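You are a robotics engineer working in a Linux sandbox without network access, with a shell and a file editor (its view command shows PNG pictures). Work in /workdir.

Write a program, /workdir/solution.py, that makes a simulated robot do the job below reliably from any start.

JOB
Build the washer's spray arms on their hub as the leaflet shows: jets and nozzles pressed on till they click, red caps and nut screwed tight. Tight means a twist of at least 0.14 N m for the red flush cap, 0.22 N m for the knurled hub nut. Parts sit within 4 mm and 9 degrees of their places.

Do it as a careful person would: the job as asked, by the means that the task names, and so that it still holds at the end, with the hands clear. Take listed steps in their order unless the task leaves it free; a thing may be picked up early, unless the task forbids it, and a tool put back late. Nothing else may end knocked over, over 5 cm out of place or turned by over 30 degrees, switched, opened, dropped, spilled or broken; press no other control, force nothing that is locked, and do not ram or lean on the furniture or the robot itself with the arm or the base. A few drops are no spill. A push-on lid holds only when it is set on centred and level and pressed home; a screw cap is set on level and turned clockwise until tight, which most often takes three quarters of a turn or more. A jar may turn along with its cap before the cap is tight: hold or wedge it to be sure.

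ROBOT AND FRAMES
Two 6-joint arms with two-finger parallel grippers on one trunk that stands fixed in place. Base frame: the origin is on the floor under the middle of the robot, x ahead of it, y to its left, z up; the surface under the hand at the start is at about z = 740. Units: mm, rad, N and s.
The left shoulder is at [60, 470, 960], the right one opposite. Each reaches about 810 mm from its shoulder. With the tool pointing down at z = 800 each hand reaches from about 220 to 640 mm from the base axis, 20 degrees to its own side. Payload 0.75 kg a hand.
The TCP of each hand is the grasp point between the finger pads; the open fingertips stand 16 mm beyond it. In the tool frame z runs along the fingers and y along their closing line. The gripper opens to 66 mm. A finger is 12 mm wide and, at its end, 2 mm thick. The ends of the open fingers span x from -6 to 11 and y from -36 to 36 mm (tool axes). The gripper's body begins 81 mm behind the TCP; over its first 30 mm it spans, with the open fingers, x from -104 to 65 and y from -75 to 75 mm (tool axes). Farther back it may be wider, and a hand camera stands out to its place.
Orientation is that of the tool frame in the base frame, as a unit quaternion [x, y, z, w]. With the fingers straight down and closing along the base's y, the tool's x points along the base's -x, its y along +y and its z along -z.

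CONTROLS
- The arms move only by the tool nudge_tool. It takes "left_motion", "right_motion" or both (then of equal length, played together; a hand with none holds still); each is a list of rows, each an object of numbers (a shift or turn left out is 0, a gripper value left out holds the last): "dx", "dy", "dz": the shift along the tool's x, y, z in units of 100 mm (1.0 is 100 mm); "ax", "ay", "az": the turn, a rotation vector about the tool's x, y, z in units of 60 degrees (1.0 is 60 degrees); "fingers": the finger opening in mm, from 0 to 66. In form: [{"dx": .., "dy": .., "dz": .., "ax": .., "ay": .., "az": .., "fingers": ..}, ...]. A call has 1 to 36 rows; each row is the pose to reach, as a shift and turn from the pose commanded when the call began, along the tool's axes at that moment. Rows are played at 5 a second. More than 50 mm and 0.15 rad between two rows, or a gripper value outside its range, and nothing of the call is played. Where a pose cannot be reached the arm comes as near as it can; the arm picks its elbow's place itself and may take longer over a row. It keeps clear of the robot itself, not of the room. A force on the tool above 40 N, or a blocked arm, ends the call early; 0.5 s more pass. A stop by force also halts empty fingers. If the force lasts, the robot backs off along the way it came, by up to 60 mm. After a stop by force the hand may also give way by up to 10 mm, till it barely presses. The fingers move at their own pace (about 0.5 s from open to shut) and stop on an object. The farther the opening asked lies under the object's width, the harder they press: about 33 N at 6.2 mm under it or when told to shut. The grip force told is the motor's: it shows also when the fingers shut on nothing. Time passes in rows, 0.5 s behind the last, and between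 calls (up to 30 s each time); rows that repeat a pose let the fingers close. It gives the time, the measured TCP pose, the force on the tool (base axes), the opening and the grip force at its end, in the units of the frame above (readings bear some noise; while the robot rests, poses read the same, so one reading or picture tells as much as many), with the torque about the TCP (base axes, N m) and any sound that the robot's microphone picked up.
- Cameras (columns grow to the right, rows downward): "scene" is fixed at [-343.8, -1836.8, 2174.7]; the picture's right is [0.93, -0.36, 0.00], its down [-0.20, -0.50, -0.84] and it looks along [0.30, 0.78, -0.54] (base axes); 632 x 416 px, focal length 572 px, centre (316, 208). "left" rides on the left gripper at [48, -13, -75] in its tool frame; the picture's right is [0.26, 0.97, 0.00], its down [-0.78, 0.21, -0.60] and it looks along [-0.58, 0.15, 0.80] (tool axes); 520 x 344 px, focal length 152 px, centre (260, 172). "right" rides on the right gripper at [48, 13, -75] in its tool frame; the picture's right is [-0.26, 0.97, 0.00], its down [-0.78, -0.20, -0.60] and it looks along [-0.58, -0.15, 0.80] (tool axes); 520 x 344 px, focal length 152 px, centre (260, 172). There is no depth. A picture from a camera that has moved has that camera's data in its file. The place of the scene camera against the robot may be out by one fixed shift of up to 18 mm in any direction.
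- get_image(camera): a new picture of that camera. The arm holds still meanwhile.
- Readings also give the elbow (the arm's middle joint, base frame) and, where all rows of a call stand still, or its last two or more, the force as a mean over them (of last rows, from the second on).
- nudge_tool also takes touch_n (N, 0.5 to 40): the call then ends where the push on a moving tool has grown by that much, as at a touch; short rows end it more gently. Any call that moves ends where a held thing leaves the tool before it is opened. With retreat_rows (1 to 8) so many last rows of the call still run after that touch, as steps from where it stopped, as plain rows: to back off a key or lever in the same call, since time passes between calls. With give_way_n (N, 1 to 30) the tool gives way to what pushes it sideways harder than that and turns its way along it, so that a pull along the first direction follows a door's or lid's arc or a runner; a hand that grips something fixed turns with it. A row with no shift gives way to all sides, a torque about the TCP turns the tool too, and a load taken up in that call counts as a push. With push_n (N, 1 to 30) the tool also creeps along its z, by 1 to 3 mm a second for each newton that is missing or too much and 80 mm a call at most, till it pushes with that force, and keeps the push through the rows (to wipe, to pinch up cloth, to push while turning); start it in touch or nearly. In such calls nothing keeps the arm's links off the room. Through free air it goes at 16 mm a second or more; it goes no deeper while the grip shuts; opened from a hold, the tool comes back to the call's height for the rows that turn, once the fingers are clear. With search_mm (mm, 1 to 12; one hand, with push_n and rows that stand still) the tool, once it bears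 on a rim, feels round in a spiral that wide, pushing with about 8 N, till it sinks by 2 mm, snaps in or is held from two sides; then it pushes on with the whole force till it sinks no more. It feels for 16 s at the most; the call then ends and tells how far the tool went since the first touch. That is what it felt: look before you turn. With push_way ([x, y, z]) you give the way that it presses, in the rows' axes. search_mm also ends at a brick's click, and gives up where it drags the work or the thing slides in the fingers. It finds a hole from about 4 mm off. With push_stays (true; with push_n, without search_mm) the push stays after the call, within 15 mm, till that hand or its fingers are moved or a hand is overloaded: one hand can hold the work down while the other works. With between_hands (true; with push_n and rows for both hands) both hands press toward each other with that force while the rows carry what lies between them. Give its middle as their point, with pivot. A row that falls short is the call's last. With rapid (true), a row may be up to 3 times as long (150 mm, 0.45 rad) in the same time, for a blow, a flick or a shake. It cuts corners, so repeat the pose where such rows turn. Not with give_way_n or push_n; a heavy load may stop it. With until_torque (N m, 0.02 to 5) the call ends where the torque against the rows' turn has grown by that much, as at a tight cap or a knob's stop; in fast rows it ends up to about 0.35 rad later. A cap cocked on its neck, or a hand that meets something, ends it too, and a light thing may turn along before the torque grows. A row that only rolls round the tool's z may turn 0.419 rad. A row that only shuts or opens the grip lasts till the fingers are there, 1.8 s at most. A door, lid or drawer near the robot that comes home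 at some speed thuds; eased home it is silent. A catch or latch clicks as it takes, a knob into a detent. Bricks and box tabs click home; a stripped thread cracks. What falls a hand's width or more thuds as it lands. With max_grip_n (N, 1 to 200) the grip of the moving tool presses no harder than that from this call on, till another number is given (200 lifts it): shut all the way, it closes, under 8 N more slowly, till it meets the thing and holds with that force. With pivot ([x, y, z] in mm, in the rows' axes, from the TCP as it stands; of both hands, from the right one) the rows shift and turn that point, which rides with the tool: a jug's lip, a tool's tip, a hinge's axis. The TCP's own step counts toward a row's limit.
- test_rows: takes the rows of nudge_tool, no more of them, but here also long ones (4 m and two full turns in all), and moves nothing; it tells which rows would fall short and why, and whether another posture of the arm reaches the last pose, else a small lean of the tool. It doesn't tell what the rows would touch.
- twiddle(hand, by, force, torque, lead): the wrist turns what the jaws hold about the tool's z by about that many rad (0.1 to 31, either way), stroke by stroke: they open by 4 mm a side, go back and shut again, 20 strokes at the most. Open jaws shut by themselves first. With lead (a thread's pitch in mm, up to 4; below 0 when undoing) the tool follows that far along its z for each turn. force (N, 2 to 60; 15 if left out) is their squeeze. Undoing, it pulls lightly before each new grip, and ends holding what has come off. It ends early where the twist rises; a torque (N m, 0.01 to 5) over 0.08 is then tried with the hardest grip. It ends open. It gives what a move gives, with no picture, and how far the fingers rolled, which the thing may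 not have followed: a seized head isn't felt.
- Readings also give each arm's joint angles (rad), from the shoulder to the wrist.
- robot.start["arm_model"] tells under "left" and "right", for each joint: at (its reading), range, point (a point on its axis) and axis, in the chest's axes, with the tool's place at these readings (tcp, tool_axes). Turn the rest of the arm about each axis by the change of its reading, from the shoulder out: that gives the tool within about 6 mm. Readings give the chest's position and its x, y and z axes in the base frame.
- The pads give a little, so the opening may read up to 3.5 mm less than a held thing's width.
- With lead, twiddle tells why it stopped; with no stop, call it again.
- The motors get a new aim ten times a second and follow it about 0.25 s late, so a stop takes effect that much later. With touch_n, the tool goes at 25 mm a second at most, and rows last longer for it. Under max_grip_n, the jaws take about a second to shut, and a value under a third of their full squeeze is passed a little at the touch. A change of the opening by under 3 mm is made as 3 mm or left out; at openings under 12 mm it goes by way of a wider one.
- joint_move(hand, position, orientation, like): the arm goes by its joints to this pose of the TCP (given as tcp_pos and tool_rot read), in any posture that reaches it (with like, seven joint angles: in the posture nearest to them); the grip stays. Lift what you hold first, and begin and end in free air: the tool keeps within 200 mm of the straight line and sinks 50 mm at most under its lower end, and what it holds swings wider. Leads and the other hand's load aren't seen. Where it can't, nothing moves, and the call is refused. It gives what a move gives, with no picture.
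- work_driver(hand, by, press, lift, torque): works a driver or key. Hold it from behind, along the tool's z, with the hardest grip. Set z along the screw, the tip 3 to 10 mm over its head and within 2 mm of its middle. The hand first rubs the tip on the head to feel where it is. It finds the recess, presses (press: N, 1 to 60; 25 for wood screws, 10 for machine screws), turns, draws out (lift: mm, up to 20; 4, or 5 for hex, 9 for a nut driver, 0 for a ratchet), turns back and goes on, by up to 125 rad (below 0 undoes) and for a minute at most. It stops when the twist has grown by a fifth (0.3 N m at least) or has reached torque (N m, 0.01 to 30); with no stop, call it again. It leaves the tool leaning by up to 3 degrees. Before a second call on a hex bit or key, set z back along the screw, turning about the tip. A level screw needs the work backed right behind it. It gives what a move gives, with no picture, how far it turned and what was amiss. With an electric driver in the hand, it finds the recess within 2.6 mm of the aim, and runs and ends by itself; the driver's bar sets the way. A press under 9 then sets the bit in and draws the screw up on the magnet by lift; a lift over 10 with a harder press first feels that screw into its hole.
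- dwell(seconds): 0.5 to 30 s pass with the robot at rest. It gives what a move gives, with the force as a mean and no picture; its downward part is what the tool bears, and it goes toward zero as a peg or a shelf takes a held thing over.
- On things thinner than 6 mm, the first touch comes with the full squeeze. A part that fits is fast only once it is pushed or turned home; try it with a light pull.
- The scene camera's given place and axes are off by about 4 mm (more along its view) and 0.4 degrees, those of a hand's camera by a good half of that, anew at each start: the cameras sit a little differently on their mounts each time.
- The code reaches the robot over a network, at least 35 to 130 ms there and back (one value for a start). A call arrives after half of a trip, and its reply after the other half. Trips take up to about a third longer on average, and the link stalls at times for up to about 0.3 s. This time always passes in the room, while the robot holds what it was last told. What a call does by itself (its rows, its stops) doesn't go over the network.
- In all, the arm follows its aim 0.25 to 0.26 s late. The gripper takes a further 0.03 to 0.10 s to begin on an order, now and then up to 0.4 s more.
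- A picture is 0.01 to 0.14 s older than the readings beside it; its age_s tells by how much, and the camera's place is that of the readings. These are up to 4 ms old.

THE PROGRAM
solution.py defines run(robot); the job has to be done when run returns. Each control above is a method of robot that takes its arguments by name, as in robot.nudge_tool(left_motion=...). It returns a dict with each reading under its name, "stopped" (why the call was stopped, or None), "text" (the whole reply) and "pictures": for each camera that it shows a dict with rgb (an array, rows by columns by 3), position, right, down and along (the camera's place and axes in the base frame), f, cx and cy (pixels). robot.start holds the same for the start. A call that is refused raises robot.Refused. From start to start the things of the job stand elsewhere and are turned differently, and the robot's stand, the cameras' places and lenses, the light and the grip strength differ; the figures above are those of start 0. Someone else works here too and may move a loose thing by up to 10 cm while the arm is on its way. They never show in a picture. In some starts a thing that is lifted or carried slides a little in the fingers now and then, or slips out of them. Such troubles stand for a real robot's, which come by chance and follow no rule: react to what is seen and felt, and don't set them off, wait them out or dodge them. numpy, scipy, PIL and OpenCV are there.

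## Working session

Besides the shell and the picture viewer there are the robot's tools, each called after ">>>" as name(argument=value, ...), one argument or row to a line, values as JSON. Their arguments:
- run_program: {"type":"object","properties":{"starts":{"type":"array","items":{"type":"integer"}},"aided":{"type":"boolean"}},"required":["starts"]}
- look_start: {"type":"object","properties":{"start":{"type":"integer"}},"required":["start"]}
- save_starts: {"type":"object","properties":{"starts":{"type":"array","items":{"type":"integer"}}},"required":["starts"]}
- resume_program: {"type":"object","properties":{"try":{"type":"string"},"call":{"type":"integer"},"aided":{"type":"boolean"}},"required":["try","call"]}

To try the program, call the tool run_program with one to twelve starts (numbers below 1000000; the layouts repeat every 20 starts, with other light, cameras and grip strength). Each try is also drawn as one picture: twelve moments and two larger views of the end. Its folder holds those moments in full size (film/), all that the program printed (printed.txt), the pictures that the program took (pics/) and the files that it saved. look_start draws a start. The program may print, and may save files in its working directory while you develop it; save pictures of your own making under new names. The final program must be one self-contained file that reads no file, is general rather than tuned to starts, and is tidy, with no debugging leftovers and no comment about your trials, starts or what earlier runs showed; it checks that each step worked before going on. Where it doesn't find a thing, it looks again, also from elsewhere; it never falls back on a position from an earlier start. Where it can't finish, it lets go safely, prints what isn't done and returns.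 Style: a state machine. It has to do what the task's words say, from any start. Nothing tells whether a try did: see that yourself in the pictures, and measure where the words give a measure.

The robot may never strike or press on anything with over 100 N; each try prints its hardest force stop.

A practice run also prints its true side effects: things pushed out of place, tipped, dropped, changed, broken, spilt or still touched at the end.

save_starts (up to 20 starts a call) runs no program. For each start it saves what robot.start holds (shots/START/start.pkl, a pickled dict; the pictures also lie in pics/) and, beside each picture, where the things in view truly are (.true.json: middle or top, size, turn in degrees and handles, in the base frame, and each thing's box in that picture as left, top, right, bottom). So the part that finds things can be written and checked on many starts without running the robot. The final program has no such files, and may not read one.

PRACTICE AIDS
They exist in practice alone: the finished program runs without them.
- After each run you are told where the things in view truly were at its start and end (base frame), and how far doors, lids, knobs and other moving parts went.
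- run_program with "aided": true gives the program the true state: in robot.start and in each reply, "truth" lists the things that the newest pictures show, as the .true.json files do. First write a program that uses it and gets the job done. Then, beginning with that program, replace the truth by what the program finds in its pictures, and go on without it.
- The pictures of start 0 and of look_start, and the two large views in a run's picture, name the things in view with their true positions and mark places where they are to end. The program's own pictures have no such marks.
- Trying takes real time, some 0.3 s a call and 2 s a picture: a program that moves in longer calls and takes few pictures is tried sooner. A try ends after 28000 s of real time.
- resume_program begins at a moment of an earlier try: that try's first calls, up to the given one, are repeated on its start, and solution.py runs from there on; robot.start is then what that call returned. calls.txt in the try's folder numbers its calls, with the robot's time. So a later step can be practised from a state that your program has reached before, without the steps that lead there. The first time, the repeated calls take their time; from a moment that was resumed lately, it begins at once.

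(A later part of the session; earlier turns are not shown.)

```bash
cd /workdir && cat src/c_parts.py src/d_view.py
```

```text
# ---------------------------------------------------------------- the parts (mm)

def circle(radius, x=0.0, y=0.0):
    a = np.linspace(0, 2 * math.pi, max(24, int(5 * radius)), endpoint=False)
    return np.c_[x + radius * np.cos(a), y + radius * np.sin(a)]


def outline(quarter):
    """Closed anticlockwise line, a point each mm, from its first quarter."""
    quarter = np.array(quarter, float)
    half = np.vstack([quarter, quarter[::-1] * [-1, 1]])
    corners = np.vstack([half, -half, half[:1]])
    run = np.r_[0, np.cumsum(np.linalg.norm(np.diff(corners, axis=0), axis=1))]
    at = np.arange(0, run[-1] - 0.5, 1.0)
    return np.c_[np.interp(at, run, corners[:, 0]), np.interp(at, run, corners[:, 1])]


def lathe(profile, x=0.0, z=0.0):
    return np.vstack([np.c_[c, np.full(len(c), z + h)] for r, h in profile for c in [circle(r, x)]])


# How the inside of an edge differs from its outside, as weights of red, green and blue.
DARK, BLUISH, BRASS, ANY = (-0.33, -0.33, -0.33), (-2.0, 0.0, 1.8), (1.2, 0.5, -1.2), None
BLUE, RED, YELLOW, GREEN = (-1.0, 0.0, 0.6), (0.6, -1.0, 0.0), (0.45, 0.3, -1.0), (-0.7, 0.6, -0.3)


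class Body:
    """A convex piece, seen by its silhouette."""

    def __init__(self, points, colour):
        self.points, self.colour, self.x = points, colour, round(points[:, 0].mean())

    def edges(self, view, p, R):
        points = self.points @ R.T + p
        pixels, depth = view.project(points)
        if depth.min() < 15:
            return np.zeros((0, 3)), np.zeros((0, 2))
        ring = cv2.convexHull(pixels.astype("f4"), returnPoints=False)[:, 0]
        ring = np.r_[ring, ring[0]]
        run = np.r_[0, np.cumsum(np.linalg.norm(np.diff(pixels[ring], axis=0), axis=1))]
        at = np.arange(1.0, run[-1], 2.0)
        side = np.searchsorted(run, at) - 1
        along = (pixels[ring[side + 1]] - pixels[ring[side]]) / np.diff(run)[side, None]
        return np.array([np.interp(at, run, c) for c in points[ring].T]).T, along[:, ::-1] * [1, -1]


class Wall:
    """An upright wall along a line: its foot shows where it faces the camera, else its top."""

    def __init__(self, line, foot, top, colour, near_only=False):
        self.line, self.foot, self.top, self.colour = line, foot, top, colour
        self.near_only, self.x = near_only, round(line[:, 0].mean())
        along = np.roll(line, -1, 0) - np.roll(line, 1, 0)
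        self.along = np.c_[along / np.linalg.norm(along, axis=1)[:, None], np.zeros(len(line))]
        self.outward = np.cross(self.along, UP)

    def edges(self, view, p, R):
        eye = R.T @ (view.position - p)
        facing = ((eye[:2] - self.line) * self.outward[:, :2]).sum(1) > 0
        points = np.c_[self.line, np.where(facing, self.foot, self.top)] @ R.T + p
        pixels, depth = view.project(points)
        along = view.project(points + self.along @ R.T)[0] - pixels
        length = np.linalg.norm(along, axis=1) + 1e-6
        spaced = np.diff(np.cumsum(length.clip(0, 2.5)) // 2.5, prepend=0) > 0
        keep = spaced & (depth > 15) & (eye[2] > self.top + 3) & (facing | (not self.near_only))
        return points[keep], (along[:, ::-1] * [-1, 1] / length[:, None])[keep]


class Face(Wall):
    """A circle on a round part's top, or with z at 0 on its underside; it shows when turned to the camera."""

    def __init__(self, radius, z, colour=DARK):
        super().__init__(circle(radius), z, z, colour)

    def edges(self, view, p, R):
        return super().edges(view, p, R if self.top else R @ rot_x(math.pi))


class Kind:
    """What is known of one sort of part. Its frame is at the middle of its underside.
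    pieces are what the cameras see of it upright, and all_round what they see of it whichever way up it is;
    blocks, as (x, half length, half width, rounding, top), are the room it takes."""

    def __init__(self, name, length, width, height, pieces, blocks=None, grip_height=5.0, colour=None, all_round=()):
        self.name, self.length, self.width, self.height = name, length, width, height
        self.pieces, self.grip_height, self.colour, self.all_round = pieces, grip_height, colour, all_round
        self.blocks = np.array(blocks or [(0, 0, 0, width / 2, height)], float)
        self.long = length > width
        self.jaws = min(66.0, width + 16.0)
        rim = pieces[0].line[::10] if self.long else circle(width / 2)[::int(width / 4)]
        self.underside = np.c_[rim, np.zeros(len(rim))]
        self.hull = np.vstack([self.underside, self.underside + UP * self.blocks[0, 4]])

    def middle_height(self, quarters):
        """How high its middle is over the bench when it has toppled by so many quarter turns."""
        return (self.width if quarters % 2 else self.height) / 2

    def drawn_as(self, pieces):
        drawn = copy.copy(self)
        drawn.pieces = pieces
        return drawn

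    def fitted_with(self, seats):
        """The looks of an arm that carries the parts of some seats in place of their pegs."""
        return self.drawn_as([piece for piece in self.pieces if piece.x not in [seat.offset for seat in seats]] + [
            Body(seat.kind.pieces[0].points + [seat.offset, 0, seat.height], seat.kind.colour) for seat in seats])


def coloured(name, profile, colour, faces=(), grip_height=5.0):
    width, body = 2 * max(r for r, _ in profile), Body(lathe(profile), colour)
    return Kind(name, width, width, profile[-1][1], [body], None, grip_height, colour, [body, *faces])


WASH_LINE = outline([(172, 0), (172, 7), (167, 14), (158, 17), (38, 20), (16, 26), (0, 26)])
RINSE_LINE = outline([(146, 0), (146, 4), (140, 9.5), (34, 10.5), (12, 21), (0, 21)])
JET_PEGS, CAP_STUDS, NOZZLE_PEGS = (50, -50, 95, -95), (153, -153), (130, 90, 50, -50, -90, -130)
SHAFT_TOP, STUD_TOP = 115.0, 129.0

HUB = Kind("hub", 110, 110, STUD_TOP, [Wall(outline([(55, 0), (55, 55), (0, 55)]), 0, 6, DARK)],
           [(0, 55, 55, 0, 11), (0, 0, 0, 27, 30), (0, 6, 9, 0, SHAFT_TOP), (0, 0, 0, 4, STUD_TOP)])
JET = coloured("blue jet", [(9.4, 0), (9.4, 12), (7.3, 15.5), (3.5, 18)], BLUE)
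NOZZLE = coloured("yellow nozzle", [(7.8, 0), (7.8, 11.5), (4, 17)], YELLOW, [Face(2, 16.5)])
CAP = coloured("red cap", [(13.4, 0), (13.4, 14.5), (12.4, 16)], RED)
SPACER = coloured("green spacer", [(17, 0), (17, 26)], GREEN, grip_height=8)
RING = Kind("white ring", 40, 40, 9, [Wall(circle(20), 0, 9, ANY), Wall(circle(11.5), 9, 9, ANY)], None, 2)
NUT = Kind("hub nut", 36, 36, 17,
           [Wall(circle(17.5), 3.5, 17, ANY), Wall(circle(17.5), 17, 17, ANY, near_only=True),
            *[Wall(circle(radius), 16.4, 16.4, DARK) for radius in (4.4, 4.5, 4.6)]],
           all_round=[Body(lathe([(15.5, 0), (17.5, 3.5), (17.5, 17)]), ANY), Face(17.5, 17, ANY), Face(15, 0, ANY),
                      Face(4.5, 16.4), Face(4.5, 0)])
WASH_ARM = Kind("wash arm", 344, 52, 33,
                [Wall(WASH_LINE, 0, 24, BLUISH), Wall(outline([(9.8, 0), (9.8, 6.8), (0, 6.8)]), 24, 24, ANY),
                 *[Wall(circle(2.5, x), 33, 33, DARK) for x in JET_PEGS]],
                [(0, 154, 0, 19, 24), (0, 14, 0, 26, 24), *[(x, 0, 0, 5.5, 33) for x in JET_PEGS + CAP_STUDS]], 6)
RINSE_ARM = Kind("rinse arm", 292, 42, 24,
                 [Wall(RINSE_LINE, 0, 16, DARK),
                  *[Body(lathe([(4, 16), (4, 23), (3, 24)], x), BRASS) for x in NOZZLE_PEGS]],
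                 [(0, 136, 0, 10.5, 16), (0, 6, 0, 21, 16), *[(x, 0, 0, 4, 24) for x in NOZZLE_PEGS]], 3)


class Thing:
    """One part, and where it is thought to be."""

    def __init__(self, kind, p, yaw=0.0):
        self.kind, self.p, self.R = kind, np.array(p, float), rot_z(yaw)
        self.match = 0.0

    @property
    def yaw(self):
        return math.atan2(self.R[1, 0], self.R[0, 0])

    @property
    def lean(self):
        return norm(self.R[:2, 2])

    @property
    def footing(self):
        """The place on the bench under its middle."""
        return np.r_[self.at([0, 0, self.kind.height / 2])[:2], TABLE]

    def at(self, points):
        return np.asarray(points, float) @ self.R.T + self.p

    def blocks(self):
        """Rows of x, y, the cosine and sine of the turn, half length, half width, rounding and top."""
        own, way = self.kind.blocks, np.array([math.cos(self.yaw), math.sin(self.yaw)])
        return np.c_[self.p[:2] + own[:, :1] * way, np.tile(way, (len(own), 1)), own[:, 1:4], self.p[2] + own[:, 4]]


def gaps(points, blocks):
    """Level and upright distances from each point to each block, negative inside."""
    dx, dy = points[:, :1] - blocks[:, 0], points[:, 1:2] - blocks[:, 1]
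    along = np.maximum(abs(dx * blocks[:, 2] + dy * blocks[:, 3]) - blocks[:, 4], 0)
    across = np.maximum(abs(dy * blocks[:, 2] - dx * blocks[:, 3]) - blocks[:, 5], 0)
    return np.hypot(along, across) - blocks[:, 6], points[:, 2:] - blocks[:, 7]


def blocks_of(things):
    return np.vstack([thing.blocks() for thing in things] + [[(1e4, 0, 1, 0, 0, 0, 0, 0)]])


def room_around(thing, others):
    """The level distance from a thing to the nearest of some others."""
    return gaps(thing.at(np.vstack([thing.kind.underside, [0, 0, 0]])), blocks_of(others))[0].min()


# ---------------------------------------------------------------- pictures

# A finger in the tool frame, y counted from its inner face: convex lumps, and edges with the span used.
FINGER_LUMPS = ([(8.6, 2.4, 16), (8.6, 0, 16), (-1, 0, 16), (21, 28, -44), (21, 0, -44), (-26, 5, -55), (-26, 28, -55)],
                [(x, y, z) for x, z in ((19, -38), (26, -45), (29, -52), (24, -62), (-20, -62)) for y in (0, 26)])
FINGER_EDGES = (((8.6, 2.45, 16), (15.94, 18.15, -20), 0.1, 0.8), ((6, 0, 16), (-0.88, 0, 16), 0.25, 0.75),
                ((-0.88, 0, 16), (-21.17, 5.64, -40), 0.05, 0.8))
EDGE_SHRINK = 0.3       # pixels by which a light ground eats into a darker thing


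class Camera:
    """The camera on a hand."""

    def __init__(self, hand):
        self.hand = hand
        picture = hand.robot.start["pictures"][hand.name]
        p, R = forward(hand.side, hand.q)
        self.mount, self.mount_axes = R.T @ (picture["position"] - p), R.T @ self.axes(picture)
        self.mount_error = np.zeros(3)
        self.white = np.full(3, 140.0)

    @staticmethod
    def axes(picture):
        left, _, right = np.linalg.svd(np.array([picture[k] for k in ("right", "down", "along")], float).T)
        return left @ right

    def shoot(self):
        return View(self, self.hand.robot.get_image(camera=self.hand.name)["pictures"][self.hand.name])

    def learn_white(self, views):
        """Takes the table's colour as neutral."""
        xs, ys = np.arange(320, 660, 8.0), np.arange(-400, 400, 8.0)
        colours = np.vstack([image[seen > 0] for view in views for image, seen in [view.ground(TABLE, xs, ys)]])
        colours = colours[colours.max(1) * self.white.max() < 245]
        self.white = self.white * np.median(colours / (colours[:, 1:2] + 0.01), 0) * np.median(colours[:, 1])

    def learn_mount(self, views):
        """Finds from the fingers' edges how the camera truly sits against them."""
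        for reach in (12, 8, 5, 3, 2):
            rows, misses = [], []
            for view in views:
                view.place()
                for sign, (a, b, begin, end) in itertools.product((1, -1), FINGER_EDGES):
                    points = view.on_finger(np.linspace(a, b, 2), sign)
                    ends, inside = view.project(points)[0], view.project(view.on_finger([(0, 3, -5)], sign))[0][0]
                    normal = (ends[1] - ends[0])[::-1] * [1, -1] / norm(ends[1] - ends[0])
                    normal *= np.sign(normal @ (ends[0] - inside))
                    count = max(3, int(norm(ends[1] - ends[0]) * (end - begin) / 4))
                    points = points[0] + np.linspace(begin, end, count)[:, None] * (points[1] - points[0])
                    normals = np.tile(normal, (count, 1))
                    offset, contrast = view.strongest(points, normals, DARK, reach)
                    rows.append((-view.gradient(points, normals) @ view.tool[1])[contrast > 0.12])
                    misses.append(offset[contrast > 0.12])
            J, miss = np.vstack(rows), np.concatenate(misses)
            step = np.zeros(3)
            for _ in range(8):
                weight = 1 / (1 + ((miss - J @ step) / (reach / 4)) ** 2)
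                step = np.linalg.solve(J.T @ (J * weight[:, None]) + np.eye(3), J.T @ (weight * miss))
            self.mount_error += step


class View:
    """One picture, with the place that it was taken from."""

    def __init__(self, camera, picture):
        self.camera, self.hand, self.opening = camera, camera.hand, camera.hand.opening
        R = camera.axes(picture) @ camera.mount_axes.T
        self.q = fit_angles(self.hand.side, self.hand.q, picture["position"] - R @ camera.mount, R, 300)
        self.focal, self.centre = float(picture["f"]), np.array([picture["cx"], picture["cy"]], float)
        self.rgb = cv2.GaussianBlur(picture["rgb"].astype("f4"), (0, 0), 0.6)
        self.wobble = np.zeros(6)
        self.place()
        self.mask_fingers()

    def place(self):
        """Puts the camera where the arm's known errors and this picture's own wobble say."""
        self.tool = p, R = self.hand.pose(self.q)
        R = R @ from_rotvec(self.hand.errors[15:])
        self.position = p + R @ (self.camera.mount + self.camera.mount_error) + self.wobble[:3]
        self.axes = from_rotvec(self.wobble[3:]) @ R @ self.camera.mount_axes

    def by_errors(self):
        """How the camera shifts and turns with each of the arm's errors."""
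        side, (p, R), foot = self.hand.side, self.tool, shoulder(self.hand.side)
        bent = self.q + joint_errors(side, self.q, self.hand.errors)
        joints = jacobian(side, bent, self.position - self.hand.errors[10:13])
        flat = np.eye(3)[:2]
        return np.hstack([joints, joints[:, 1:5] * gravity_torque(side, self.q)[1:5], np.eye(6)[:, :3],
                          np.hstack([np.cross(flat, self.position - foot), flat]).T,
                          np.hstack([np.cross(R.T, self.position - p), R.T]).T])

    def on_finger(self, points, sign):
        points = (np.array(points, float) + [0, self.opening / 2, 0]) * [1, sign, 1]
        return points @ self.tool[1].T + self.tool[0]

    def mask_fingers(self):
        self.hidden = np.zeros(self.rgb.shape[:2], "u1")
        self.hidden[int(self.centre[1] + 0.5 * self.focal):] = 1
        for sign, lump in itertools.product((1, -1), FINGER_LUMPS):
            self.mask(self.on_finger(lump, sign))
        self.hidden[:2] = self.hidden[:, :2] = self.hidden[:, -2:] = 1

    def mask(self, points):
        hull = cv2.convexHull(self.project(points)[0].astype("i4"))
        cv2.fillConvexPoly(self.hidden, hull, 1)
        cv2.polylines(self.hidden, [hull], True, 1, 7)

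    def project(self, points):
        local = (points - self.position) @ self.axes
        return local[..., :2] / np.maximum(local[..., 2:], 1.0) * self.focal + self.centre, local[..., 2]

    def at_height(self, pixel, z):
        ray = self.axes @ np.r_[(pixel - self.centre) / self.focal, 1]
        return self.position + ray * (z - self.position[2]) / min(ray[2], -1e-3)

    def shows(self, points):
        pixels, depth = self.project(points)
        column, row = np.clip(pixels, 0, np.array(self.hidden.shape[::-1]) - 1).astype(int).T
        return (self.hidden[row, column].T == 0) & (depth > 15)

    def sample(self, pixels):
        pixels = (pixels - 0.5).astype("f4")
        colours = cv2.remap(self.rgb, pixels[..., 0], pixels[..., 1], cv2.INTER_LINEAR, borderMode=cv2.BORDER_REPLICATE)
        return colours / self.camera.white.astype("f4")

    def ground(self, z, xs, ys):
        """The picture laid flat on a level plane (rows along y), and its pixels per mm there."""
        points = np.stack(np.broadcast_arrays(xs[None], ys[:, None], z), -1)
        pixels, depth = self.project(points)
        sharpness = self.focal * np.sqrt(max(self.position[2] - z, 0) / np.maximum(depth, 15) ** 3)
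        steep = self.position[2] - z > 0.4 * np.linalg.norm(points - self.position, axis=-1)
        return self.sample(pixels), sharpness * steep * self.shows(points)

    def gradient(self, points, normals):
        """Pixels that edge points move along their normals for each mm of shift."""
        local = (points - self.position) @ self.axes
        sideways = -(normals * local[:, :2]).sum(1) / local[:, 2]
        return np.c_[normals, sideways] * self.focal / local[:, 2:] @ self.axes.T

    def contrasts(self, points, normals, colour, reach):
        """Contrast across each edge point, at offsets of half a pixel out to reach."""
        steps = np.arange(-math.ceil(2 * reach) - 3, math.ceil(2 * reach) + 4) / 2
        across = self.project(points)[0][:, None] + steps[:, None] * normals[:, None]
        along = normals[:, None, ::-1] * [1, -1]
        profile = (self.sample(across - along) + self.sample(across) + self.sample(across + along)) / 3
        change = profile[:, :-4] - profile[:, 4:]
        if colour is ANY:
            return steps[2:-2], np.linalg.norm(change, axis=2) / 1.7
        return steps[2:-2] + EDGE_SHRINK, change @ np.array(colour, "f4")

    def strongest(self, points, normals, colour, reach):
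        """Offset and contrast of the likeliest edge near each edge point."""
        steps, contrast = self.contrasts(points, normals, colour, reach)
        before, middle, after = contrast[:, :-2], contrast[:, 1:-1], contrast[:, 2:]
        peaks = np.where((middle >= before) & (middle >= after), middle, 0)
        best = np.arange(len(points)), np.argmax(peaks * np.exp(-0.5 * (steps[1:-1] / reach) ** 2), 1)
        bend = np.minimum(before - 2 * middle + after, -1e-6)[best]
        return steps[1:-1][best[1]] + np.clip(0.25 * (before - after)[best] / bend, -0.5, 0.5), peaks[best]

    def edges(self, thing):
        """The visible edge points of a thing, piece by piece."""
        for piece in thing.kind.pieces:
            points, normals = piece.edges(self, thing.p, thing.R)
            visible = self.shows(points) & (np.linalg.norm(points - self.position, axis=1) < 480)
            if visible.sum() >= 3:
                yield points[visible], normals[visible], piece.colour

    def spots(self, kind, z):
        """Middles of the patches that have a part's colour and size, at its height over z."""
        r, g, b = (self.rgb / self.camera.white.astype("f4")).transpose(2, 0, 1)
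        total = r + g + b + 0.2
        coloured_as = {JET: (b - r > 0.16 * total) & (b > 1.25 * g), CAP: (r - g > 0.22 * total) & (g < 1.5 * b + 0.1),
                       NOZZLE: (g - b > 0.14 * total) & (r - g < 0.2 * total) & (r > 0.95 * g),
                       SPACER: (g - r > 0.12 * total) & (g > 1.15 * b)}[kind]
        _, _, sizes, middles = cv2.connectedComponentsWithStats(coloured_as.astype("u1"))
        found = []
        for size, middle in zip(sizes[1:], middles[1:]):
            p = self.at_height(middle + 0.5, z + kind.height / 2) - UP * kind.height / 2
            if size[4] < 10 or norm(p - self.position) > 520 or self.position[2] - z < 0.25 * norm(p - self.position):
                continue
            points = kind.pieces[0].points + p
            area = cv2.contourArea(cv2.convexHull(self.project(points)[0].astype("f4")))
            if 0.5 * area < size[4] < 1.6 * area and self.shows(points).mean() > 0.85:
                found.append(p)
        return found


# ---------------------------------------------------------------- fitting shapes to pictures

ERROR_SPREAD = np.r_[[0.012] * 3, [0.035] * 3, 0.001, 0.001, 0.006, 0.006, [5.0] * 3, [0.004] * 2, [0.004] * 3]
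FAINTEST_EDGE = 0.05
EDGE_SWELL = 0.3        # pixels by which all of a thing's edges may look too far in or out


def spread(level, height, yaw=1e-5, tilt=1e-5):
    """Covariance of a shift (mm) and a turn (rad)."""
    return np.diag(np.array([level, level, height, tilt, tilt, yaw]) ** 2.0)


WOBBLE = spread(0.5, 0.5, 0.003, 0.003)


def adjust(views, things, reaches, doubts, wobbles=None, hands=()):
    """Moves things, and corrects the hands given, till the drawn edges lie on the seen ones.
    doubts and wobbles are the prior covariances of the things and of the views."""
    priors = [np.diag(ERROR_SPREAD ** 2)] * len(hands) + list(doubts) + list(wobbles or [WOBBLE] * len(views))
    information = block_diag(*map(np.linalg.inv, priors))
    ends = np.cumsum([len(prior) for prior in priors])
    slot = dict(zip([*hands, *things, *views], np.split(np.arange(ends[-1]), ends[:-1])))
    x = np.concatenate([hand.errors for hand in hands] + [np.zeros(6 * len(things))] + [v.wobble for v in views])
    for reach in reaches:
        blocks, tally = [], {thing: np.zeros(2) for thing in things}
        for view in views:
            view.place()
            by_errors = view.by_errors() if view.hand in hands else None
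            for thing in things:
                pieces = [(points, normals, *view.strongest(points, normals, colour, reach))
                          for points, normals, colour in view.edges(thing)]
                if not pieces:
                    continue
                points, normals, offset, contrast = map(np.concatenate, zip(*pieces))
                tally[thing] += ((contrast > FAINTEST_EDGE) & (abs(offset) < 1.2)).sum(), len(offset)
                g = view.gradient(points, normals)
                by_view = -np.hstack([g, np.cross(points - view.position, g)])
                J, columns = [g, np.cross(points - thing.p, g), by_view], [slot[thing], slot[view]]
                if by_errors is not None:
                    J, columns = J + [by_view @ by_errors], columns + [slot[view.hand]]
                weight = (contrast > FAINTEST_EDGE) / (0.5 ** 2 + (0.05 / (contrast + 1e-6)) ** 2)
                blocks.append((np.hstack(J), np.concatenate(columns), offset, weight))
        step = np.zeros(len(x))
        for scale in (reach, reach / 2, reach / 3):
            H, b = information.copy(), -information @ x
            for J, columns, offset, weight in blocks:
                weight = weight / (1 + ((offset - J @ step[columns]) / scale) ** 2) ** 2
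                weighted = J.T * weight
                weighted -= np.outer(weighted.sum(1), weight) / (weight.sum() + EDGE_SWELL ** -2)
                H[np.ix_(columns, columns)] += weighted @ J
                b[columns] += weighted @ offset
            step = np.linalg.solve(H, b)
        x += step
        for hand in hands:
            hand.errors = x[slot[hand]]
        for thing in things:
            thing.p, thing.R = thing.p + step[slot[thing][:3]], from_rotvec(step[slot[thing][3:]]) @ thing.R
            thing.match = tally[thing][0] / max(tally[thing][1], 12)
        for view in views:
            view.wobble = x[slot[view]]
            view.place()


def snap(views, thing, distance, turn=0.0):
    """Shifts and turns a thing to where its edges have most contrast, trying all of a small range."""
    shifts = np.linspace(-distance, distance, 2 * min(int(distance / 0.7), 12) + 1)
    turns = np.linspace(-turn, turn, 2 * min(int(turn / 0.006), 16) + 1)
    tries = np.array(list(itertools.product(shifts, shifts, turns)))
    score = -0.2 * np.linalg.norm(tries / [distance, distance, turn + 1e-9], axis=1)
    for view in views:
        for points, normals, colour in view.edges(thing):
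            g = view.gradient(points, normals)
            offsets = np.c_[g[:, :2], np.cross(points - thing.p, g)[:, 2]] @ tries.T
            steps, contrast = view.contrasts(points, normals, colour, min(abs(offsets).max() + 1, 60))
            index = np.clip(np.round((offsets - steps[0]) * 2).astype(int), 0, len(steps) - 1)
            score += np.take_along_axis(np.tanh(contrast / 0.2), index, 1).sum(0)
    x, y, yaw = tries[np.argmax(score)]
    thing.p, thing.R = thing.p + [x, y, 0], rot_z(yaw) @ thing.R
```

```bash
cd /workdir && cat src/e_survey.py src/f_plan.py
```

```text
# ---------------------------------------------------------------- finding things

def find_plate(view):
    """Where one picture puts the hub's black plate: a dark square on a light ground."""
    xs, ys = np.arange(280, 700, 3.0), np.arange(-400, 400, 3.0)
    image, sharpness = view.ground(TABLE + 5, xs, ys)
    seen = (sharpness > 0.2).astype("f4")
    dark = (image.mean(2) < 0.45) * seen
    x, y = np.meshgrid(*[np.arange(-78, 79, 3.0)] * 2)
    square = np.maximum(abs(x), abs(y))
    shares, covers = [], []
    for zone in ((square < 51) & (np.hypot(x, y) > 40), square > 63):
        dark_part, cover = (cv2.filter2D(a, -1, zone.astype("f4") / zone.sum(), borderType=cv2.BORDER_CONSTANT)
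                            for a in (dark, seen))
        shares.append(dark_part / (cover + 0.03))
        covers.append(cover)
    score = (shares[0] - 1.5 * shares[1]) * (np.minimum(*covers) > 0.6)
    row, column = np.unravel_index(np.argmax(score), score.shape)
    return np.array([xs[column], ys[row], TABLE]) if score[row, column] > 0.45 else None


def clusters(points, radius):
    """Middles of the groups among points, with their counts, the fullest first."""
    points, groups = np.array(points).reshape(-1, 3), []
    while len(points):
        near = np.linalg.norm(points[:, None] - points, axis=2) < radius
        group = near[np.argmax(near.sum(1))]
        groups.append((np.median(points[group], 0), group.sum()))
        points = points[~group]
    return groups


def on_bench(p, hub, astray=0.0):
    """Whether p is in the work area, or at most astray beyond it, and not on the leaflet."""
    x, y = (p - hub.p)[:2]
    return -235 < x < 290 + astray and abs(y) < 560 + astray / 2 and not (x > 265 + astray / 2 and abs(y) < 240 - astray)


def find_hub(views):
    """The hub's rough place, and where each picture that shows it puts it."""
    sightings = {view: p for view in views for p in [find_plate(view)] if p is not None}
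    if not sightings:
        raise Setback("the hub was not found")
    hub = Thing(HUB, clusters(list(sightings.values()), 45)[0][0])
    return hub, {view: p for view, p in sightings.items() if norm(p - hub.p) < 60}


def calibrate(hands, views):
    """Works out both arms' errors and the hub's place from pictures of the hub and the coloured parts."""
    hub, sightings = find_hub(views)
    close = list(sightings)
    if min(sum(view.hand is hand for view in close) for hand in hands) < 3:
        raise Setback("the hub was seen too seldom")
    loose = spread(20, 10, 0.04, 0.03)
    for view in close:
        view.wobble = np.r_[hub.p - sightings[view], 0, 0, 0]
        adjust([view], [hub], (6, 5, 4, 3, 2), [spread(1e-3, 1e-3)], [loose])
    for slack in (0.1, 0.01, 0.001):
        adjust(close, [hub], (4, 3), [spread(20, 1e-3, 0.03)], [WOBBLE + loose * slack] * len(close), hands)
    for view in views:
        view.place()
    for radius, reaches in ((20, (5, 4, 3)), (8, (3, 2, 2, 1.5))):
        parts = [Thing(kind, p) for kind in (JET, NOZZLE, CAP, SPACER)
                 for p, count in clusters([p for view in views for p in view.spots(kind, TABLE)], radius)
                 if count > 1 and on_bench(p, hub)]
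        adjust(views, [hub] + parts, reaches, [spread(20, 1e-3, 0.03)] + [spread(10, 1e-3)] * len(parts), None, hands)
    return hub


def find_outlines(views, kind, low, high, z=TABLE):
    """Places in a rectangle where the pictures agree on the outline of a part's top, best first."""
    cell = 3.0 if kind.long else 1.5
    margin = kind.length / 2 + 5
    xs, ys = (np.arange(a - margin, b + margin, cell) for a, b in zip(low, high))
    top = kind.pieces[0].top
    field, total = np.zeros((len(ys), len(xs)), complex), 0.02
    for view in views:
        image, sharpness = view.ground(z + top, xs, ys)
        slope = (cv2.Sobel(image, -1, 1, 0) + 1j * cv2.Sobel(image, -1, 0, 1)) ** 2
        direction = slope.mean(2)
        weight = cv2.erode(np.minimum(sharpness, 1.0), np.ones((3, 3))) ** 3
        field, total = field + weight * direction / (abs(direction) + 0.2 ** 2), total + weight
    field /= total
    walls = [piece for piece in kind.pieces if isinstance(piece, Wall) and abs(piece.top - top) < 1 and not piece.near_only]
    half = int(margin / cell)
    best, best_yaw = np.zeros(field.shape), np.zeros(field.shape)
    for yaw in np.arange(0, math.pi, rad(2)) if kind.long else [0.0]:
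        kernel, turn = np.zeros((2 * half + 1,) * 2, complex), np.exp(1j * yaw)
        for wall in walls:
            at = (wall.line @ [1, 1j]) * turn / cell + half * (1 + 1j)
            np.add.at(kernel, (np.round(at.imag).astype(int), np.round(at.real).astype(int)),
                      (wall.outward[:, :2] @ [1, 1j] * turn) ** 2)
        kernel /= abs(kernel).sum()
        score = sum(cv2.filter2D(part(field).astype("f4"), -1, part(kernel).astype("f4"), borderType=cv2.BORDER_CONSTANT)
                    for part in (np.real, np.imag))
        best_yaw, best = np.where(score > best, yaw, best_yaw), np.maximum(score, best)
    best = best[half:-half, half:-half]
    found = []
    while len(found) < 8 and best.max() > 0.15:
        row, column = np.unravel_index(np.argmax(best), best.shape)
        found.append(Thing(kind, (xs[column + half], ys[row + half], z), best_yaw[row + half, column + half]))
        found[-1].match = best.max()
        cv2.circle(best, (int(column), int(row)), int(kind.width * 0.75 / cell), 0, -1)
    return found


def sight(views, thing, level=4.0, height=0.7):
    """Fits a part to pictures taken near it, given how well its place is known; False if it is not there."""
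    seen = Thing(thing.kind, thing.p, thing.yaw)
    snap(views[:1], seen, 2 * level, 0.05 * seen.kind.long)
    adjust(views, [seen], (3, 2, 1.5), [spread(level, height, 0.05 if seen.kind.long else 1e-5)], wobbles_of(views))
    thing.match = seen.match
    if seen.match > 0.5:
        thing.p, thing.R = seen.p, seen.R
    return seen.match > 0.5


def find_on_axis(views, place, span):
    """A part that sits at its place or up to span above it; None if there is none."""
    tries = [Thing(place.kind, place.p + UP * height, place.yaw) for height in np.arange(0, span, 4.0)]
    for thing in tries:
        sight(views, thing, 2.5, 2)
    best = max(tries, key=lambda thing: thing.match)
    if place.kind in (NOZZLE, SPACER):
        fit_lean(views, best)
    return best if best.match > (0.75 if place.kind.colour else 0.55) else None


def fit_lean(views, thing):
    """Lets a round part lean as the pictures show it; a nozzle's orifice shows that best."""
    seen = Thing(thing.kind.drawn_as(thing.kind.all_round), thing.p)
    reaches = (3, 2, 1.5, 1.5) if thing.match > 0.75 else (6, 5, 4, 3, 2, 1.5)
    adjust(views, [seen], reaches, [spread(2.5, 1.5, tilt=0.2)], wobbles_of(views))
    thing.p, thing.R, thing.match = seen.p, seen.R, seen.match


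def find_posture(views, kind, p):
    """A round part near p on the bench as pictures show it: upright, upside down or on its side; None if they do not."""
    tries = []
    for quarters, yaw in [(0, 0), (2, 0)] + [(1, eighths * math.pi / 4) for eighths in range(8)]:
        seen = Thing(kind.drawn_as(kind.all_round), p)
        seen.R = rot_z(yaw) @ rot_y(quarters * math.pi / 2)
        seen.p = np.r_[p[:2], TABLE + kind.middle_height(quarters)] - seen.R[:, 2] * kind.height / 2
        for view in views:
            view.wobble = np.zeros(6)
            view.place()
        snap(views[:1], seen, 8)
        adjust(views, [seen], (4, 3, 2, 1.5), [spread(4, 0.7, 0.4 if quarters == 1 else 1e-5)], wobbles_of(views))
        tries.append(seen)
    # Upright has the benefit of the doubt, but not for the nut: upside down, its groove passes for its rim.
    best = max(tries, key=lambda seen: seen.match + (-0.03 if kind is NUT else 0.03) * seen.R[2, 2])
    return best if best.match > 0.5 else None


def wobbles_of(views):
    """The last picture is the measure, since the hand goes on from there."""
    return [WOBBLE * 0.5] * (len(views) - 1) + [WOBBLE * 0.02]


def measure_carrier(views, carrier, filled):
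    """The hub, or an arm on it with some seats filled, as pictures taken from just above show it."""
    seen = Thing(carrier.kind.fitted_with(filled), carrier.p, carrier.yaw)
    if carrier.kind is HUB:
        adjust(views, [seen], (3, 2, 1.5), [spread(1.5, 0.8, 0.005)], wobbles_of(views))
        return seen
    snap(views[:1], seen, 1.0, 0.09)
    adjust(views, [seen], (3, 2, 1.5), [spread(1.2, 0.8, 0.05, 0.004)], wobbles_of(views))
    if seen.match < 0.3:
        raise Setback(f"the {carrier.kind.name} is not seen on the hub")
    return seen


def take_stock(views, hub, known, wanted, astray=0.0):
    """Finds on the bench as many parts of each kind as wanted lists, apart from the known ones."""
    found = []
    low, high = hub.p[:2] + [-230, -550 - astray / 2], hub.p[:2] + [290 + astray, 550 + astray / 2]
    for kind in (WASH_ARM, RINSE_ARM, JET, NOZZLE, CAP, SPACER, RING, NUT):
        if kind not in wanted:
            continue
        if kind.colour:
            spots = [p for view in views for p in view.spots(kind, TABLE)]
            candidates = [Thing(kind, p) for p, _ in clusters(spots, 9)]
        else:
            candidates = find_outlines(views, kind, low, high)
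        least = 0.55 if kind.long else 0.25
        taken = 0
        for thing in candidates:
            if taken == wanted.count(kind) or not on_bench(thing.p, hub, astray) or not (kind.colour or thing.match > least):
                continue
            if gaps(thing.p[None], blocks_of([hub] + [other for other in known + found if other.p[2] < TABLE + 5]))[0].min() < 4:
                continue
            adjust(views, [thing], (3, 2, 1.5), [spread(4, 1e-3, 0.05 if kind.long else 1e-5)], [WOBBLE * 1e-3] * len(views))
            if thing.match > 0.5:
                found.append(thing)
                taken += 1
    return found


# ---------------------------------------------------------------- choosing grips

STRETCHED = rad(52)     # the tilt of the farthest reach, at which a part is taken by the fingers' very ends
TILTS = [rad(t) for t in (0, 12, 24, 35, 44, 50, 55)] + [STRETCHED]
SWINGS = [rad(s) for s in (0, 15, -15, 30, -30, 45, -45, 60, -60, 80, -80, 100, -100, 125, -125, 150, -150)]
FINGERTIP = np.array([3.8, 0.0, 12.8])


def grid(xs, ys, zs):
    return np.array(list(itertools.product(xs, ys, zs)), float)


def finger_points():
    """Points on one finger; y counts from its inner face."""
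    sections = []
    for z in (16, 10, 3, -5, -14, -24, -35, -47, -60):
        back, front, outer = (np.interp(-z, (-16, 0, 20, 38, 62), sizes) for sizes in (
            (-1, -6, -14, -28, -28), (8.6, 11, 16, 28, 28), (2.5, 9.5, 18, 27, 30)))
        sections.append(grid(np.linspace(back, front, 3 if z > -10 else 5), np.linspace(0, outer, 2 if z > -10 else 3), [z]))
    return np.vstack(sections)


FINGER = finger_points()
GRIPPER = np.vstack([
    grid((-20, -7, 7, 20), np.linspace(-76, 76, 13), [-73]), grid((-20, 20), np.linspace(-76, 76, 13), [-96]),
    *[grid([x], (-24, -12, 0, 12, 24), [z]) for x, z in ((33, -85), (45, -75), (55, -69), (66, -79), (52, -92))],
    grid(np.linspace(-115, -35, 6), (-30, -15, 0, 15, 30), [-95]),
    grid([25], (-35, -18, 0, 18, 35), np.linspace(-110, -240, 9))])


@functools.lru_cache(maxsize=None)
def hand_points(opening):
    finger = FINGER + [0, opening / 2, 0]
    return np.vstack([finger, finger * [1, -1, 1], GRIPPER])


def clearance(points, blocks):
    """How far points stay from blocks, room overhead counting threefold."""
    level, upright = gaps(points, blocks)
    return np.hypot(np.maximum(level, 0), 3 * np.maximum(upright, 0)).min(initial=99)


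class Hold:
    """How a part sits in a hand: its place and its axes in the tool frame."""

    def __init__(self, hand, kind, tilt):
        self.hand, self.kind, self.tilt = hand, kind, tilt
        R = tool_axes(0, tilt)
        lowest = 16 * math.cos(tilt) + max(8.6 * math.sin(tilt), -math.sin(tilt))
        self.p, self.R = R.T @ [(R @ PAD)[0] + 4 * (tilt == STRETCHED), 0, -kind.grip_height - lowest], R.T
        self.room = clearance((GRIPPER - self.p) @ self.R, Thing(kind, np.zeros(3)).blocks())
        self.taken, self.seen, self.strained = (self.p, self.R), True, False

    def tool_pose(self, p, heading):
        """Where the tool is when the part stands upright at p."""
        R = rot_z(heading) @ self.R.T
        return p - R @ self.p, R

    def part_pose(self, p, R):
        return p + R @ self.p, R @ self.R

    def sound(self):
        """Whether the part is still held as it was meant to be."""
        tips = (np.array([(8.6, 0, 16), (-1, 0, 16)]) - self.p) @ self.R
        turned = norm(to_rotvec(tool_axes(0, self.tilt) @ self.R))
        return self.seen and turned < 0.17 and 1 < tips[:, 2].min() < self.kind.grip_height + 4.5

    def cost(self, p, heading, blocks, lift):
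        """How awkward it is to have the part at p, coming straight down from lift above it."""
        tcp, R = self.tool_pose(p, heading)
        low = self.hand.angles(tcp, R)
        high = low if low is None else self.hand.angles(tcp + UP * lift, R, low[3])
        least_bend = 0.52 if p[2] < TABLE + 5 else 0.68
        if high is None or min(low[2], high[2]) < least_bend or low[4] * high[4] < 0 or min(abs(low[4]), abs(high[4])) < 0.2:
            return math.inf
        room = min(self.room, clearance(hand_points(self.kind.jaws) @ R.T + tcp, blocks))
        if room < 3:
            return math.inf
        looking = self.hand.angles(tcp + UP * (lift + 50), R, high[3])
        wrist_flips = looking is not None and (looking[4] * np.sign(low[4]) < 0.15 or abs(looking[3]) > 1.5)
        return (5 * wrist_flips + (max(0, 16 - room) / 5) ** 2 + (wrap(heading - self.hand.azimuth(p)) / 1.2) ** 2
                + (max(0, 0.95 - high[2], high[2] - 2.45) / 0.18) ** 2 + (max(0, 0.5 - abs(low[4])) / 0.25) ** 2
                + (max(0, low[1] - 1.18) / 0.015) ** 2 + (low[3] / 1.5) ** 2 + (self.tilt / 0.7) ** 2 + 12 * (self.tilt == STRETCHED))

    def best_heading(self, place, blocks, lift=30.0, sweep=0.0):
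        """Cost and heading of the best way to have the part at a place, and to turn it clockwise by sweep."""
        blocks = blocks[gaps(place.p[None], blocks)[0][0] < 260]
        azimuth = self.hand.azimuth(place.p)
        headings = (place.yaw, place.yaw + math.pi) if self.kind.long else [azimuth + swing for swing in SWINGS]
        best = math.inf, azimuth
        for heading in headings:
            cost = 0.0
            for turned in np.linspace(0, sweep, math.ceil(sweep / 0.4) + 1):
                cost = max(cost, self.cost(place.p, heading - turned, blocks, lift))
                if cost >= best[0]:
                    break
            best = min(best, (cost, heading))
        return best


class Pinch(Hold):
    """A hold on the very middle of a round part that has toppled by so many quarter turns toward the heading."""

    def __init__(self, hand, kind, tilt, quarters):
        super().__init__(hand, kind, tilt)
        self.p = FINGERTIP - self.R[:, 2] * kind.middle_height(quarters)
        self.quarters, self.seen = quarters, False


def quarter_turn(hand, kind, quarters):
    """The holds in which a toppled part is taken and then left a quarter turn nearer to upright."""
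    first, last = (rad(50), rad(-40)) if quarters < 0 else (rad(-40), rad(50))
    return Pinch(hand, kind, first, quarters), Pinch(hand, kind, last, quarters - np.sign(quarters))


class Move(NamedTuple):
    """One way to take a part from where it is to a place."""
    cost: float
    hold: Hold = None
    pick_heading: float = 0.0
    place: Thing = None
    place_heading: float = 0.0


def cheapest(moves):
    return min(moves, key=lambda move: move.cost, default=Move(math.inf))


class Options:
    """For each hand and tilt, the best way to have a part at one place."""

    def __init__(self, hands, place, blocks, lift=30.0, sweep=0.0):
        self.place, self.ways = place, {}
        for hand in hands:
            if norm((place.p - shoulder(hand.side))[:2]) < 790:
                for tilt in TILTS:
                    self.ways[hand, tilt] = Hold(hand, place.kind, tilt).best_heading(place, blocks, lift, sweep)

    def cost(self):
        return min((cost for cost, _ in self.ways.values()), default=math.inf)

    def move_to(self, goal):
        return cheapest(Move(cost + goal.ways[key][0], Hold(key[0], self.place.kind, key[1]), heading,
                             goal.place, goal.ways[key][1]) for key, (cost, heading) in self.ways.items() if key in goal.ways)


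def plan_righting(hand, kind, toppled, places, blocks):
    """A hand's ways to bring a toppled part to one of some places: a quarter turn nearer to upright, or as it lies,
    so that it can be turned from there. Yields the hold to take it in, and the move with the hold to leave it in."""
    def round_about(p):
        return [hand.azimuth(p) + swing for swing in SWINGS]

    spot, top = toppled.footing, toppled.R[:, 2]
    for sign in (1, -1):
        quarters = sign * (2 if top[2] < -0.7 else 1)
        headings = round_about(spot) if top[2] < -0.7 else [math.atan2(sign * top[1], sign * top[0])]
        for take, leave in [quarter_turn(hand, kind, quarters)] + [[Pinch(hand, kind, tilt, quarters)] * 2 for tilt in TILTS[::2]]:
            cost, heading = min((take.cost(spot, heading, blocks, 30), heading) for heading in headings)
            holds = [leave, quarter_turn(hand, kind, leave.quarters)[0]] if leave.quarters else [leave]
            if cost < math.inf:
                yield take, cheapest(
                    Move(cost + 30 * abs(leave.quarters) + sum(hold.cost(place.p, there, blocks, 30) for hold in holds),
                         leave, heading, place, there) for place in places for there in round_about(place.p))
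```

```bash
cd /workdir && cat src/b_hand.py src/x_rec.py; ls runs/045_start61/pics/*.png | sed -n 36,56p | xargs -n1 basename | tr '\n' ' '
```

```text
# ---------------------------------------------------------------- moving a hand

PAD = np.array([3.5, 0.0, 11.0])                         # middle of the pads' ends, tool frame
STIFFNESS = np.array([48, 260, 227, 78, 80, 12.0])       # N m per rad of each joint's servo
SAG = np.array([0, 2.4, 2.2, 15, 13, 0]) * 1e-3          # rad per N m of gravity
FRICTION = np.array([4, 11, 6.5, 1.5, 1, 1.5]) * 1e-3    # rad by which a joint trails its command
LEARNING = np.array([0.6, 0.6, 0.5, 0.4, 0.35, 0.4])     # share of a joint's miss that is corrected
JOINT_RANGE = np.array([[-2.9, -1.7, 0.36, -2.9, -1.7, -2.9], [2.9, 1.215, 2.9, 2.9, 2.1, 2.9]])


class Setback(Exception):
    """A step did not go as planned."""


def true_pose(side, q, errors):
    """The TCP's pose at the motor angles q, given the arm's errors: 6 joint offsets, 4 joint
    compliances, 3 shifts and 2 leans of its foot, and 3 turns of its camera."""
    p, R = forward(side, q + joint_errors(side, q, errors))
    lean = from_rotvec([*errors[13:15], 0])
    return shoulder(side) + errors[10:13] + lean @ (p - shoulder(side)), lean @ R


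def joint_errors(side, q, errors):
    return errors[:6] + np.r_[0, errors[6:10], 0] * gravity_torque(side, q)


class Hand:
    """One arm, steered joint by joint with its sag and friction allowed for."""

    def __init__(self, robot, name):
        self.robot, self.name = robot, name
        self.side = 1 if name == "left" else -1
        self.errors = np.zeros(18)
        self.way = np.zeros(6)
        self.forth, self.back = FRICTION.copy(), -FRICTION
        self.heard, self.adrift = "", True
        self.read(robot.start)
        self.command = self.q - SAG * gravity_torque(self.side, self.q)
        self.goal = self.pose()

    def read(self, reply):
        def reading(key):
            return np.array(reply[f"{self.name}_{key}"], float)

        axes = Rotation.from_quat(reading("tool_rot")).as_matrix()
        self.q = fit_angles(self.side, reading("joint angles")[[0, 1, 3, 4, 5, 6]],
                            reading("tcp_pos"), axes, 100)
        self.force = reading("mean force" if f"{self.name}_mean force" in reply else "force")
        self.torque = reading("wrist_torque")
        self.opening, self.squeeze = float(reading("opening")), float(reading("finger_force"))
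        self.heard += str(reply.get("heard", ""))

    def pose(self, q=None):
        return true_pose(self.side, self.q if q is None else q, self.errors)

    def angles(self, p, R, roll=0.0):
        """Motor angles that truly bring the TCP to a pose; None where there are none."""
        lean, foot = from_rotvec([*self.errors[13:15], 0]), shoulder(self.side)
        q = inverse(self.side, foot + lean.T @ (p - foot - self.errors[10:13]), lean.T @ R, roll)
        if q is None:
            return None
        q = q - joint_errors(self.side, q - joint_errors(self.side, q, self.errors), self.errors)
        return q if (q > JOINT_RANGE[0]).all() and (q < JOINT_RANGE[1]).all() else None

    def azimuth(self, p):
        return math.atan2(p[1] - shoulder(self.side)[1], p[0] - shoulder(self.side)[0])

    def send(self, commands, fingers=None, **options):
        """Plays joint commands as rows of the tool."""
        p0, R0 = forward(self.side, self.command)
        rows = []
        for q in commands:
            p, R = forward(self.side, q)
            step = np.r_[R0.T @ (p - p0) / 100, to_rotvec(R0.T @ R) / rad(60)]
            rows.append(dict(zip(("dx", "dy", "dz", "ax", "ay", "az"), step.tolist())))
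            if fingers is not None:
                rows[-1]["fingers"] = float(np.clip(fingers, 0, 66))
        reply = self.robot.nudge_tool(**{f"{self.name}_motion": rows}, **options)
        self.read(reply)
        self.command = commands[-1]
        stopped = reply["stopped"] or next((key for key in reply if "out of reach" in key), None)
        if stopped:
            self.command, self.goal = self.q - SAG * gravity_torque(self.side, self.q), self.pose()
            self.adrift = True
            raise Setback(stopped.split(";")[0])

    def drive(self, path, fingers=None, rest=1, push=None, free=True, way=None, **options):
        """Leads the joints along a path, each ahead by what it trails in the way it goes. With push,
        the pads bear on with that force. In free air, what is missing at the end corrects that lead."""
        commands, last, previous, turned_at = [], self.q, self.command, self.q
        for q in path:
            moves = abs(q - last) > 0.0025
            now = np.where(moves, np.sign(q - last), self.way) if way is None else np.array(way, float)
            turned_at = np.where(now != self.way, last, turned_at)
            self.way, last = now, np.where(moves, q, last)
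            lead = (self.forth * (1 + now) + self.back * (1 - now)) / 2
            command = q - SAG * gravity_torque(self.side, q) + lead
            if push is not None:
                p, R = forward(self.side, q)
                command += jacobian(self.side, q, p + R @ PAD)[:3].T @ push / 1000 / STIFFNESS
            (p0, R0), (p1, R1) = forward(self.side, previous), forward(self.side, command)
            steps = 1 + int(max(norm(p1 - p0) / 40, norm(to_rotvec(R0.T @ R1)) / 0.13,
                                abs(command - previous).max() / 0.2))
            commands += list(np.linspace(previous, command, steps + 1)[1:])
            previous = command
        commands += [previous] * rest
        for i in range(0, len(commands), 36):
            self.send(commands[i:i + 36], fingers, **options)
        if free:
            lesson = np.clip(path[-1] - self.q, -0.012, 0.012) * LEARNING * (abs(path[-1] - turned_at) > 0.007)
            self.forth = np.clip(self.forth + lesson * (self.way > 0), FRICTION - 0.012, FRICTION + 0.012)
            self.back = np.clip(self.back + lesson * (self.way < 0), -FRICTION - 0.012, 0.012 - FRICTION)

    def angles_after(self, last, p, R):
        """The angles for a pose that follow on the angles last. A straight wrist is a chance to unwind."""
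        return self.angles(p, R, last[3] if abs(last[4]) > 0.1 else 0.0)

    def track(self, poses, last):
        path = []
        for p, R in poses:
            last = self.angles_after(last, p, R)
            if last is None:
                raise Setback(f"the {self.name} hand cannot reach {p.round()}")
            path.append(last)
        return path

    def follow(self, poses, **options):
        path = self.track(poses, self.q)
        self.goal = poses[-1]
        self.drive([q for q in path[:-1] if abs(q[4]) > 0.1] + path[-1:], **options)

    def line(self, p, R=None, step=10.0, **options):
        p0, R0 = self.goal
        turn = np.zeros(3) if R is None else to_rotvec(R0.T @ R)
        steps = max(1, math.ceil(max(norm(p - p0) / step, norm(turn) / 0.1)))
        self.follow([(p0 + (p - p0) * s, R0 @ from_rotvec(turn * s))
                     for s in np.linspace(0, 1, steps + 1)[1:]], **options)

    def within_reach(self, p, R):
        """The position nearest to p, toward the shoulder or away from it, that the hand reaches with these axes."""
        wrist = (p - R[:, 2] * WRIST_TO_TCP - shoulder(self.side)) * [1, 1, 0]
        way = wrist / norm(wrist) * (-1 if norm(wrist) > 260 else 1)
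        return next((p + by * way for by in range(0, 240, 3) if self.angles(p + by * way, R) is not None), p)

    def rise(self, q, by):
        """Joint path straight up from the angles q, as far as the reach allows."""
        (p, R), path = self.pose(q), [q]
        for dz in np.linspace(0, by, math.ceil(by / 25) + 1)[1:]:
            q = self.angles_after(path[-1], self.within_reach(p + UP * dz, R), R)
            if q is not None and (abs(q[4]) > 0.15 or dz == by):
                path.append(q)
        return path

    def travel(self, p, R, shortfall, **options):
        """Goes up, across by the joints, and straight down to a pose.
        shortfall(p, R) tells how much higher the hand has to be to pass a pose safely."""
        up = self.rise(self.q, shortfall(*self.pose()))
        down = self.rise(*self.track([(p, R)], np.zeros(6)), shortfall(p, R))[::-1]
        steps = math.ceil(max(abs(down[0] - up[-1]) * [25, 25, 18, 9, 12, 9]))
        across = np.linspace(up[-1], down[0], steps + 1)[1:-1]
        for _ in range(2):
            poses = [self.pose(q) for q in across]
            lifts = np.array([shortfall(*pose) for pose in poses])
            for i, q in enumerate(across):
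                lift = max(lifts - 18 * np.maximum(abs(np.arange(len(lifts)) - i) - 1, 0))
                q[1] -= lift / max(norm((poses[i][0] - shoulder(self.side))[:2]), 250)
        self.goal = p, R
        self.drive(up[1:] + list(across) + down, **options)

    def miss(self):
        return self.pose()[0] - self.goal[0]

    def blocked(self):
        return self.miss()[2] > 3.5 and self.force[2] > 8

    def come_down(self, p, R, run_up=8.0, **options):
        """Reaches a pose from run_up above it, with every joint under way."""
        above, q = self.track([(self.within_reach(p + UP * run_up, R), R), (p, R)], self.q)
        start = np.where(abs(above - q) > 0.008, above, q - 0.008 * np.where(self.way < 0, -1, 1))
        self.goal = p, R
        self.drive([start, *np.linspace(start, q, 2 + int(run_up / 4))], **options)

    def settle(self, tolerance, tries=3):
        for _ in range(tries):
            if norm(self.miss() * [1, 1, 0.5]) < tolerance or self.blocked():
                break
            self.come_down(*self.goal)

    def set_fingers(self, opening, rest=3):
        self.send([self.command] * rest, opening)

    def relax(self, **options):
        """Takes the load off the joints where they stand."""
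        self.goal = self.pose()
        self.drive([self.q], free=False, way=np.zeros(6), **options)

    def anchor(self):
        """Tells the robot, in free air, which pose counts as commanded, if a stop has left that in doubt."""
        if self.adrift:
            p, R = forward(self.side, self.command)
            self.read(self.robot.joint_move(hand=self.name, position=p.tolist(),
                                            orientation=Rotation.from_matrix(R).as_quat().tolist()))
            self.adrift = False


# ---- development only
import pickle, time, traceback, copy
np.set_printoptions(precision=2, suppress=True, linewidth=170)
LOG = []
class Recorder:
    def __init__(s, robot):
        s.r = robot; s.start = robot.start; s.Refused = robot.Refused; LOG.append(('start', {}, robot.start))
    def __getattr__(s, name):
        def call(**kw):
            try: rep = getattr(s.r, name)(**kw)
            except s.r.Refused as e:
                LOG.append((name, kw, str(e))); raise
            keep = dict(rep)
            if name == 'get_image':
                keep['pictures'] = {k: dict(v, rgb=cv2.imencode('.jpg', v['rgb'], [cv2.IMWRITE_JPEG_QUALITY, 97, cv2.IMWRITE_JPEG_SAMPLING_FACTOR, cv2.IMWRITE_JPEG_SAMPLING_FACTOR_444])[1]) for k, v in rep['pictures'].items()}
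            else: keep['pictures'] = {}
            keep['text'] = keep['text'][-400:] if keep.get('stopped') or keep.get('heard') else ''
            LOG.append((name, kw, keep)); return rep
        return call
NOTES = []
def note(tag, **kw): NOTES.append((len(LOG) - 1, tag, kw))
def _th(t): return None if t is None else (t.kind.name, t.p.copy(), t.R.copy(), t.match)
def _snap(J):
    return dict(hand=J.hand.name, seat=J.seats.index(J.seat), part=_th(J.part), place=_th(getattr(J, 'place', None)), hub=_th(J.hub),
                hold=J.hold and (J.hold.p.copy(), J.hold.R.copy(), J.hold.tilt), pose=J.hand.pose(), goal=J.hand.goal,
                loose=[_th(t) for t in J.loose], mounted=[_th(t) for t in J.mounted()],
                move=J.move and J.move.hold and (J.move.cost, J.move.hold.hand.name, J.move.hold.tilt, J.move.pick_heading, _th(J.move.place), J.move.place_heading),
                cal={h.name: (h.errors.copy(), J.cameras[h].mount_error.copy(), J.cameras[h].white.copy(), h.forth.copy(), h.back.copy()) for h in J.hands})
def _wrap(name):
    f = getattr(Job, name)
    @functools.wraps(f)
    def g(J, *a, **k):
        note('>' + name, args=[x for x in a if isinstance(x, (int, float))], **_snap(J))
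        try: r = f(J, *a, **k)
        except Exception as e:
            note('!' + name, error=repr(e), **_snap(J)); raise
        note('<' + name, result=((r[1], r[0] and r[0].lean, r[0] and r[0].p) if name == 'standing' else None), **_snap(J)); return r
    setattr(Job, name, g)
for _n in list(vars(Job)):
    if callable(vars(Job)[_n]) and not isinstance(vars(Job)[_n], staticmethod) and _n not in ('__init__', 'run', 'carrier', 'straight_place', 'mounted', 'obstacles', 'held_at', 'shoot', 'free_places', 'go', 'use', 'carry', 'shortfall', 'on_peg', 'holds_on', 'clicked', 'report', 'measure'): _wrap(_n)
_adjust = adjust
def adjust(views, things, *a, **k):
    before = [_th(t) for t in things]; _adjust(views, things, *a, **k)
    if len(views) < 6: note('adjust', before=before, after=[_th(t) for t in things], views=[(v.index, v.position.copy(), v.axes.copy(), v.wobble.copy()) for v in views])
_vinit = View.__init__
def _vi(v, *a):
    v.index = len(LOG) - 1; _vinit(v, *a)
View.__init__ = _vi
_drive = Hand.drive
def _dr(h, path, *a, **k):
    try: _drive(h, path, *a, **k)
    finally: note('drive', hand=h.name, goal=h.goal, pose=h.pose(), push=k.get('push'), force=h.force, torque=h.torque, opening=h.opening, heard=h.heard[-60:])
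Hand.drive = _dr
_run = run
def run(robot):
    try: _run(Recorder(robot))
    finally: pickle.dump((LOG, NOTES), open('log.pkl', 'wb'))
092_right.png 094_right.png 098_left.png 1002_left.png 1004_left.png 1006_left.png 1008_left.png 100_left.png 1010_left.png 1012_left.png 1015_right.png 1017_right.png 1019_right.png 1021_right.png 1023_right.png 1025_right.png 1027_right.png 1029_right.png 1031_right.png 1033_right.png 1035_right.png 
```

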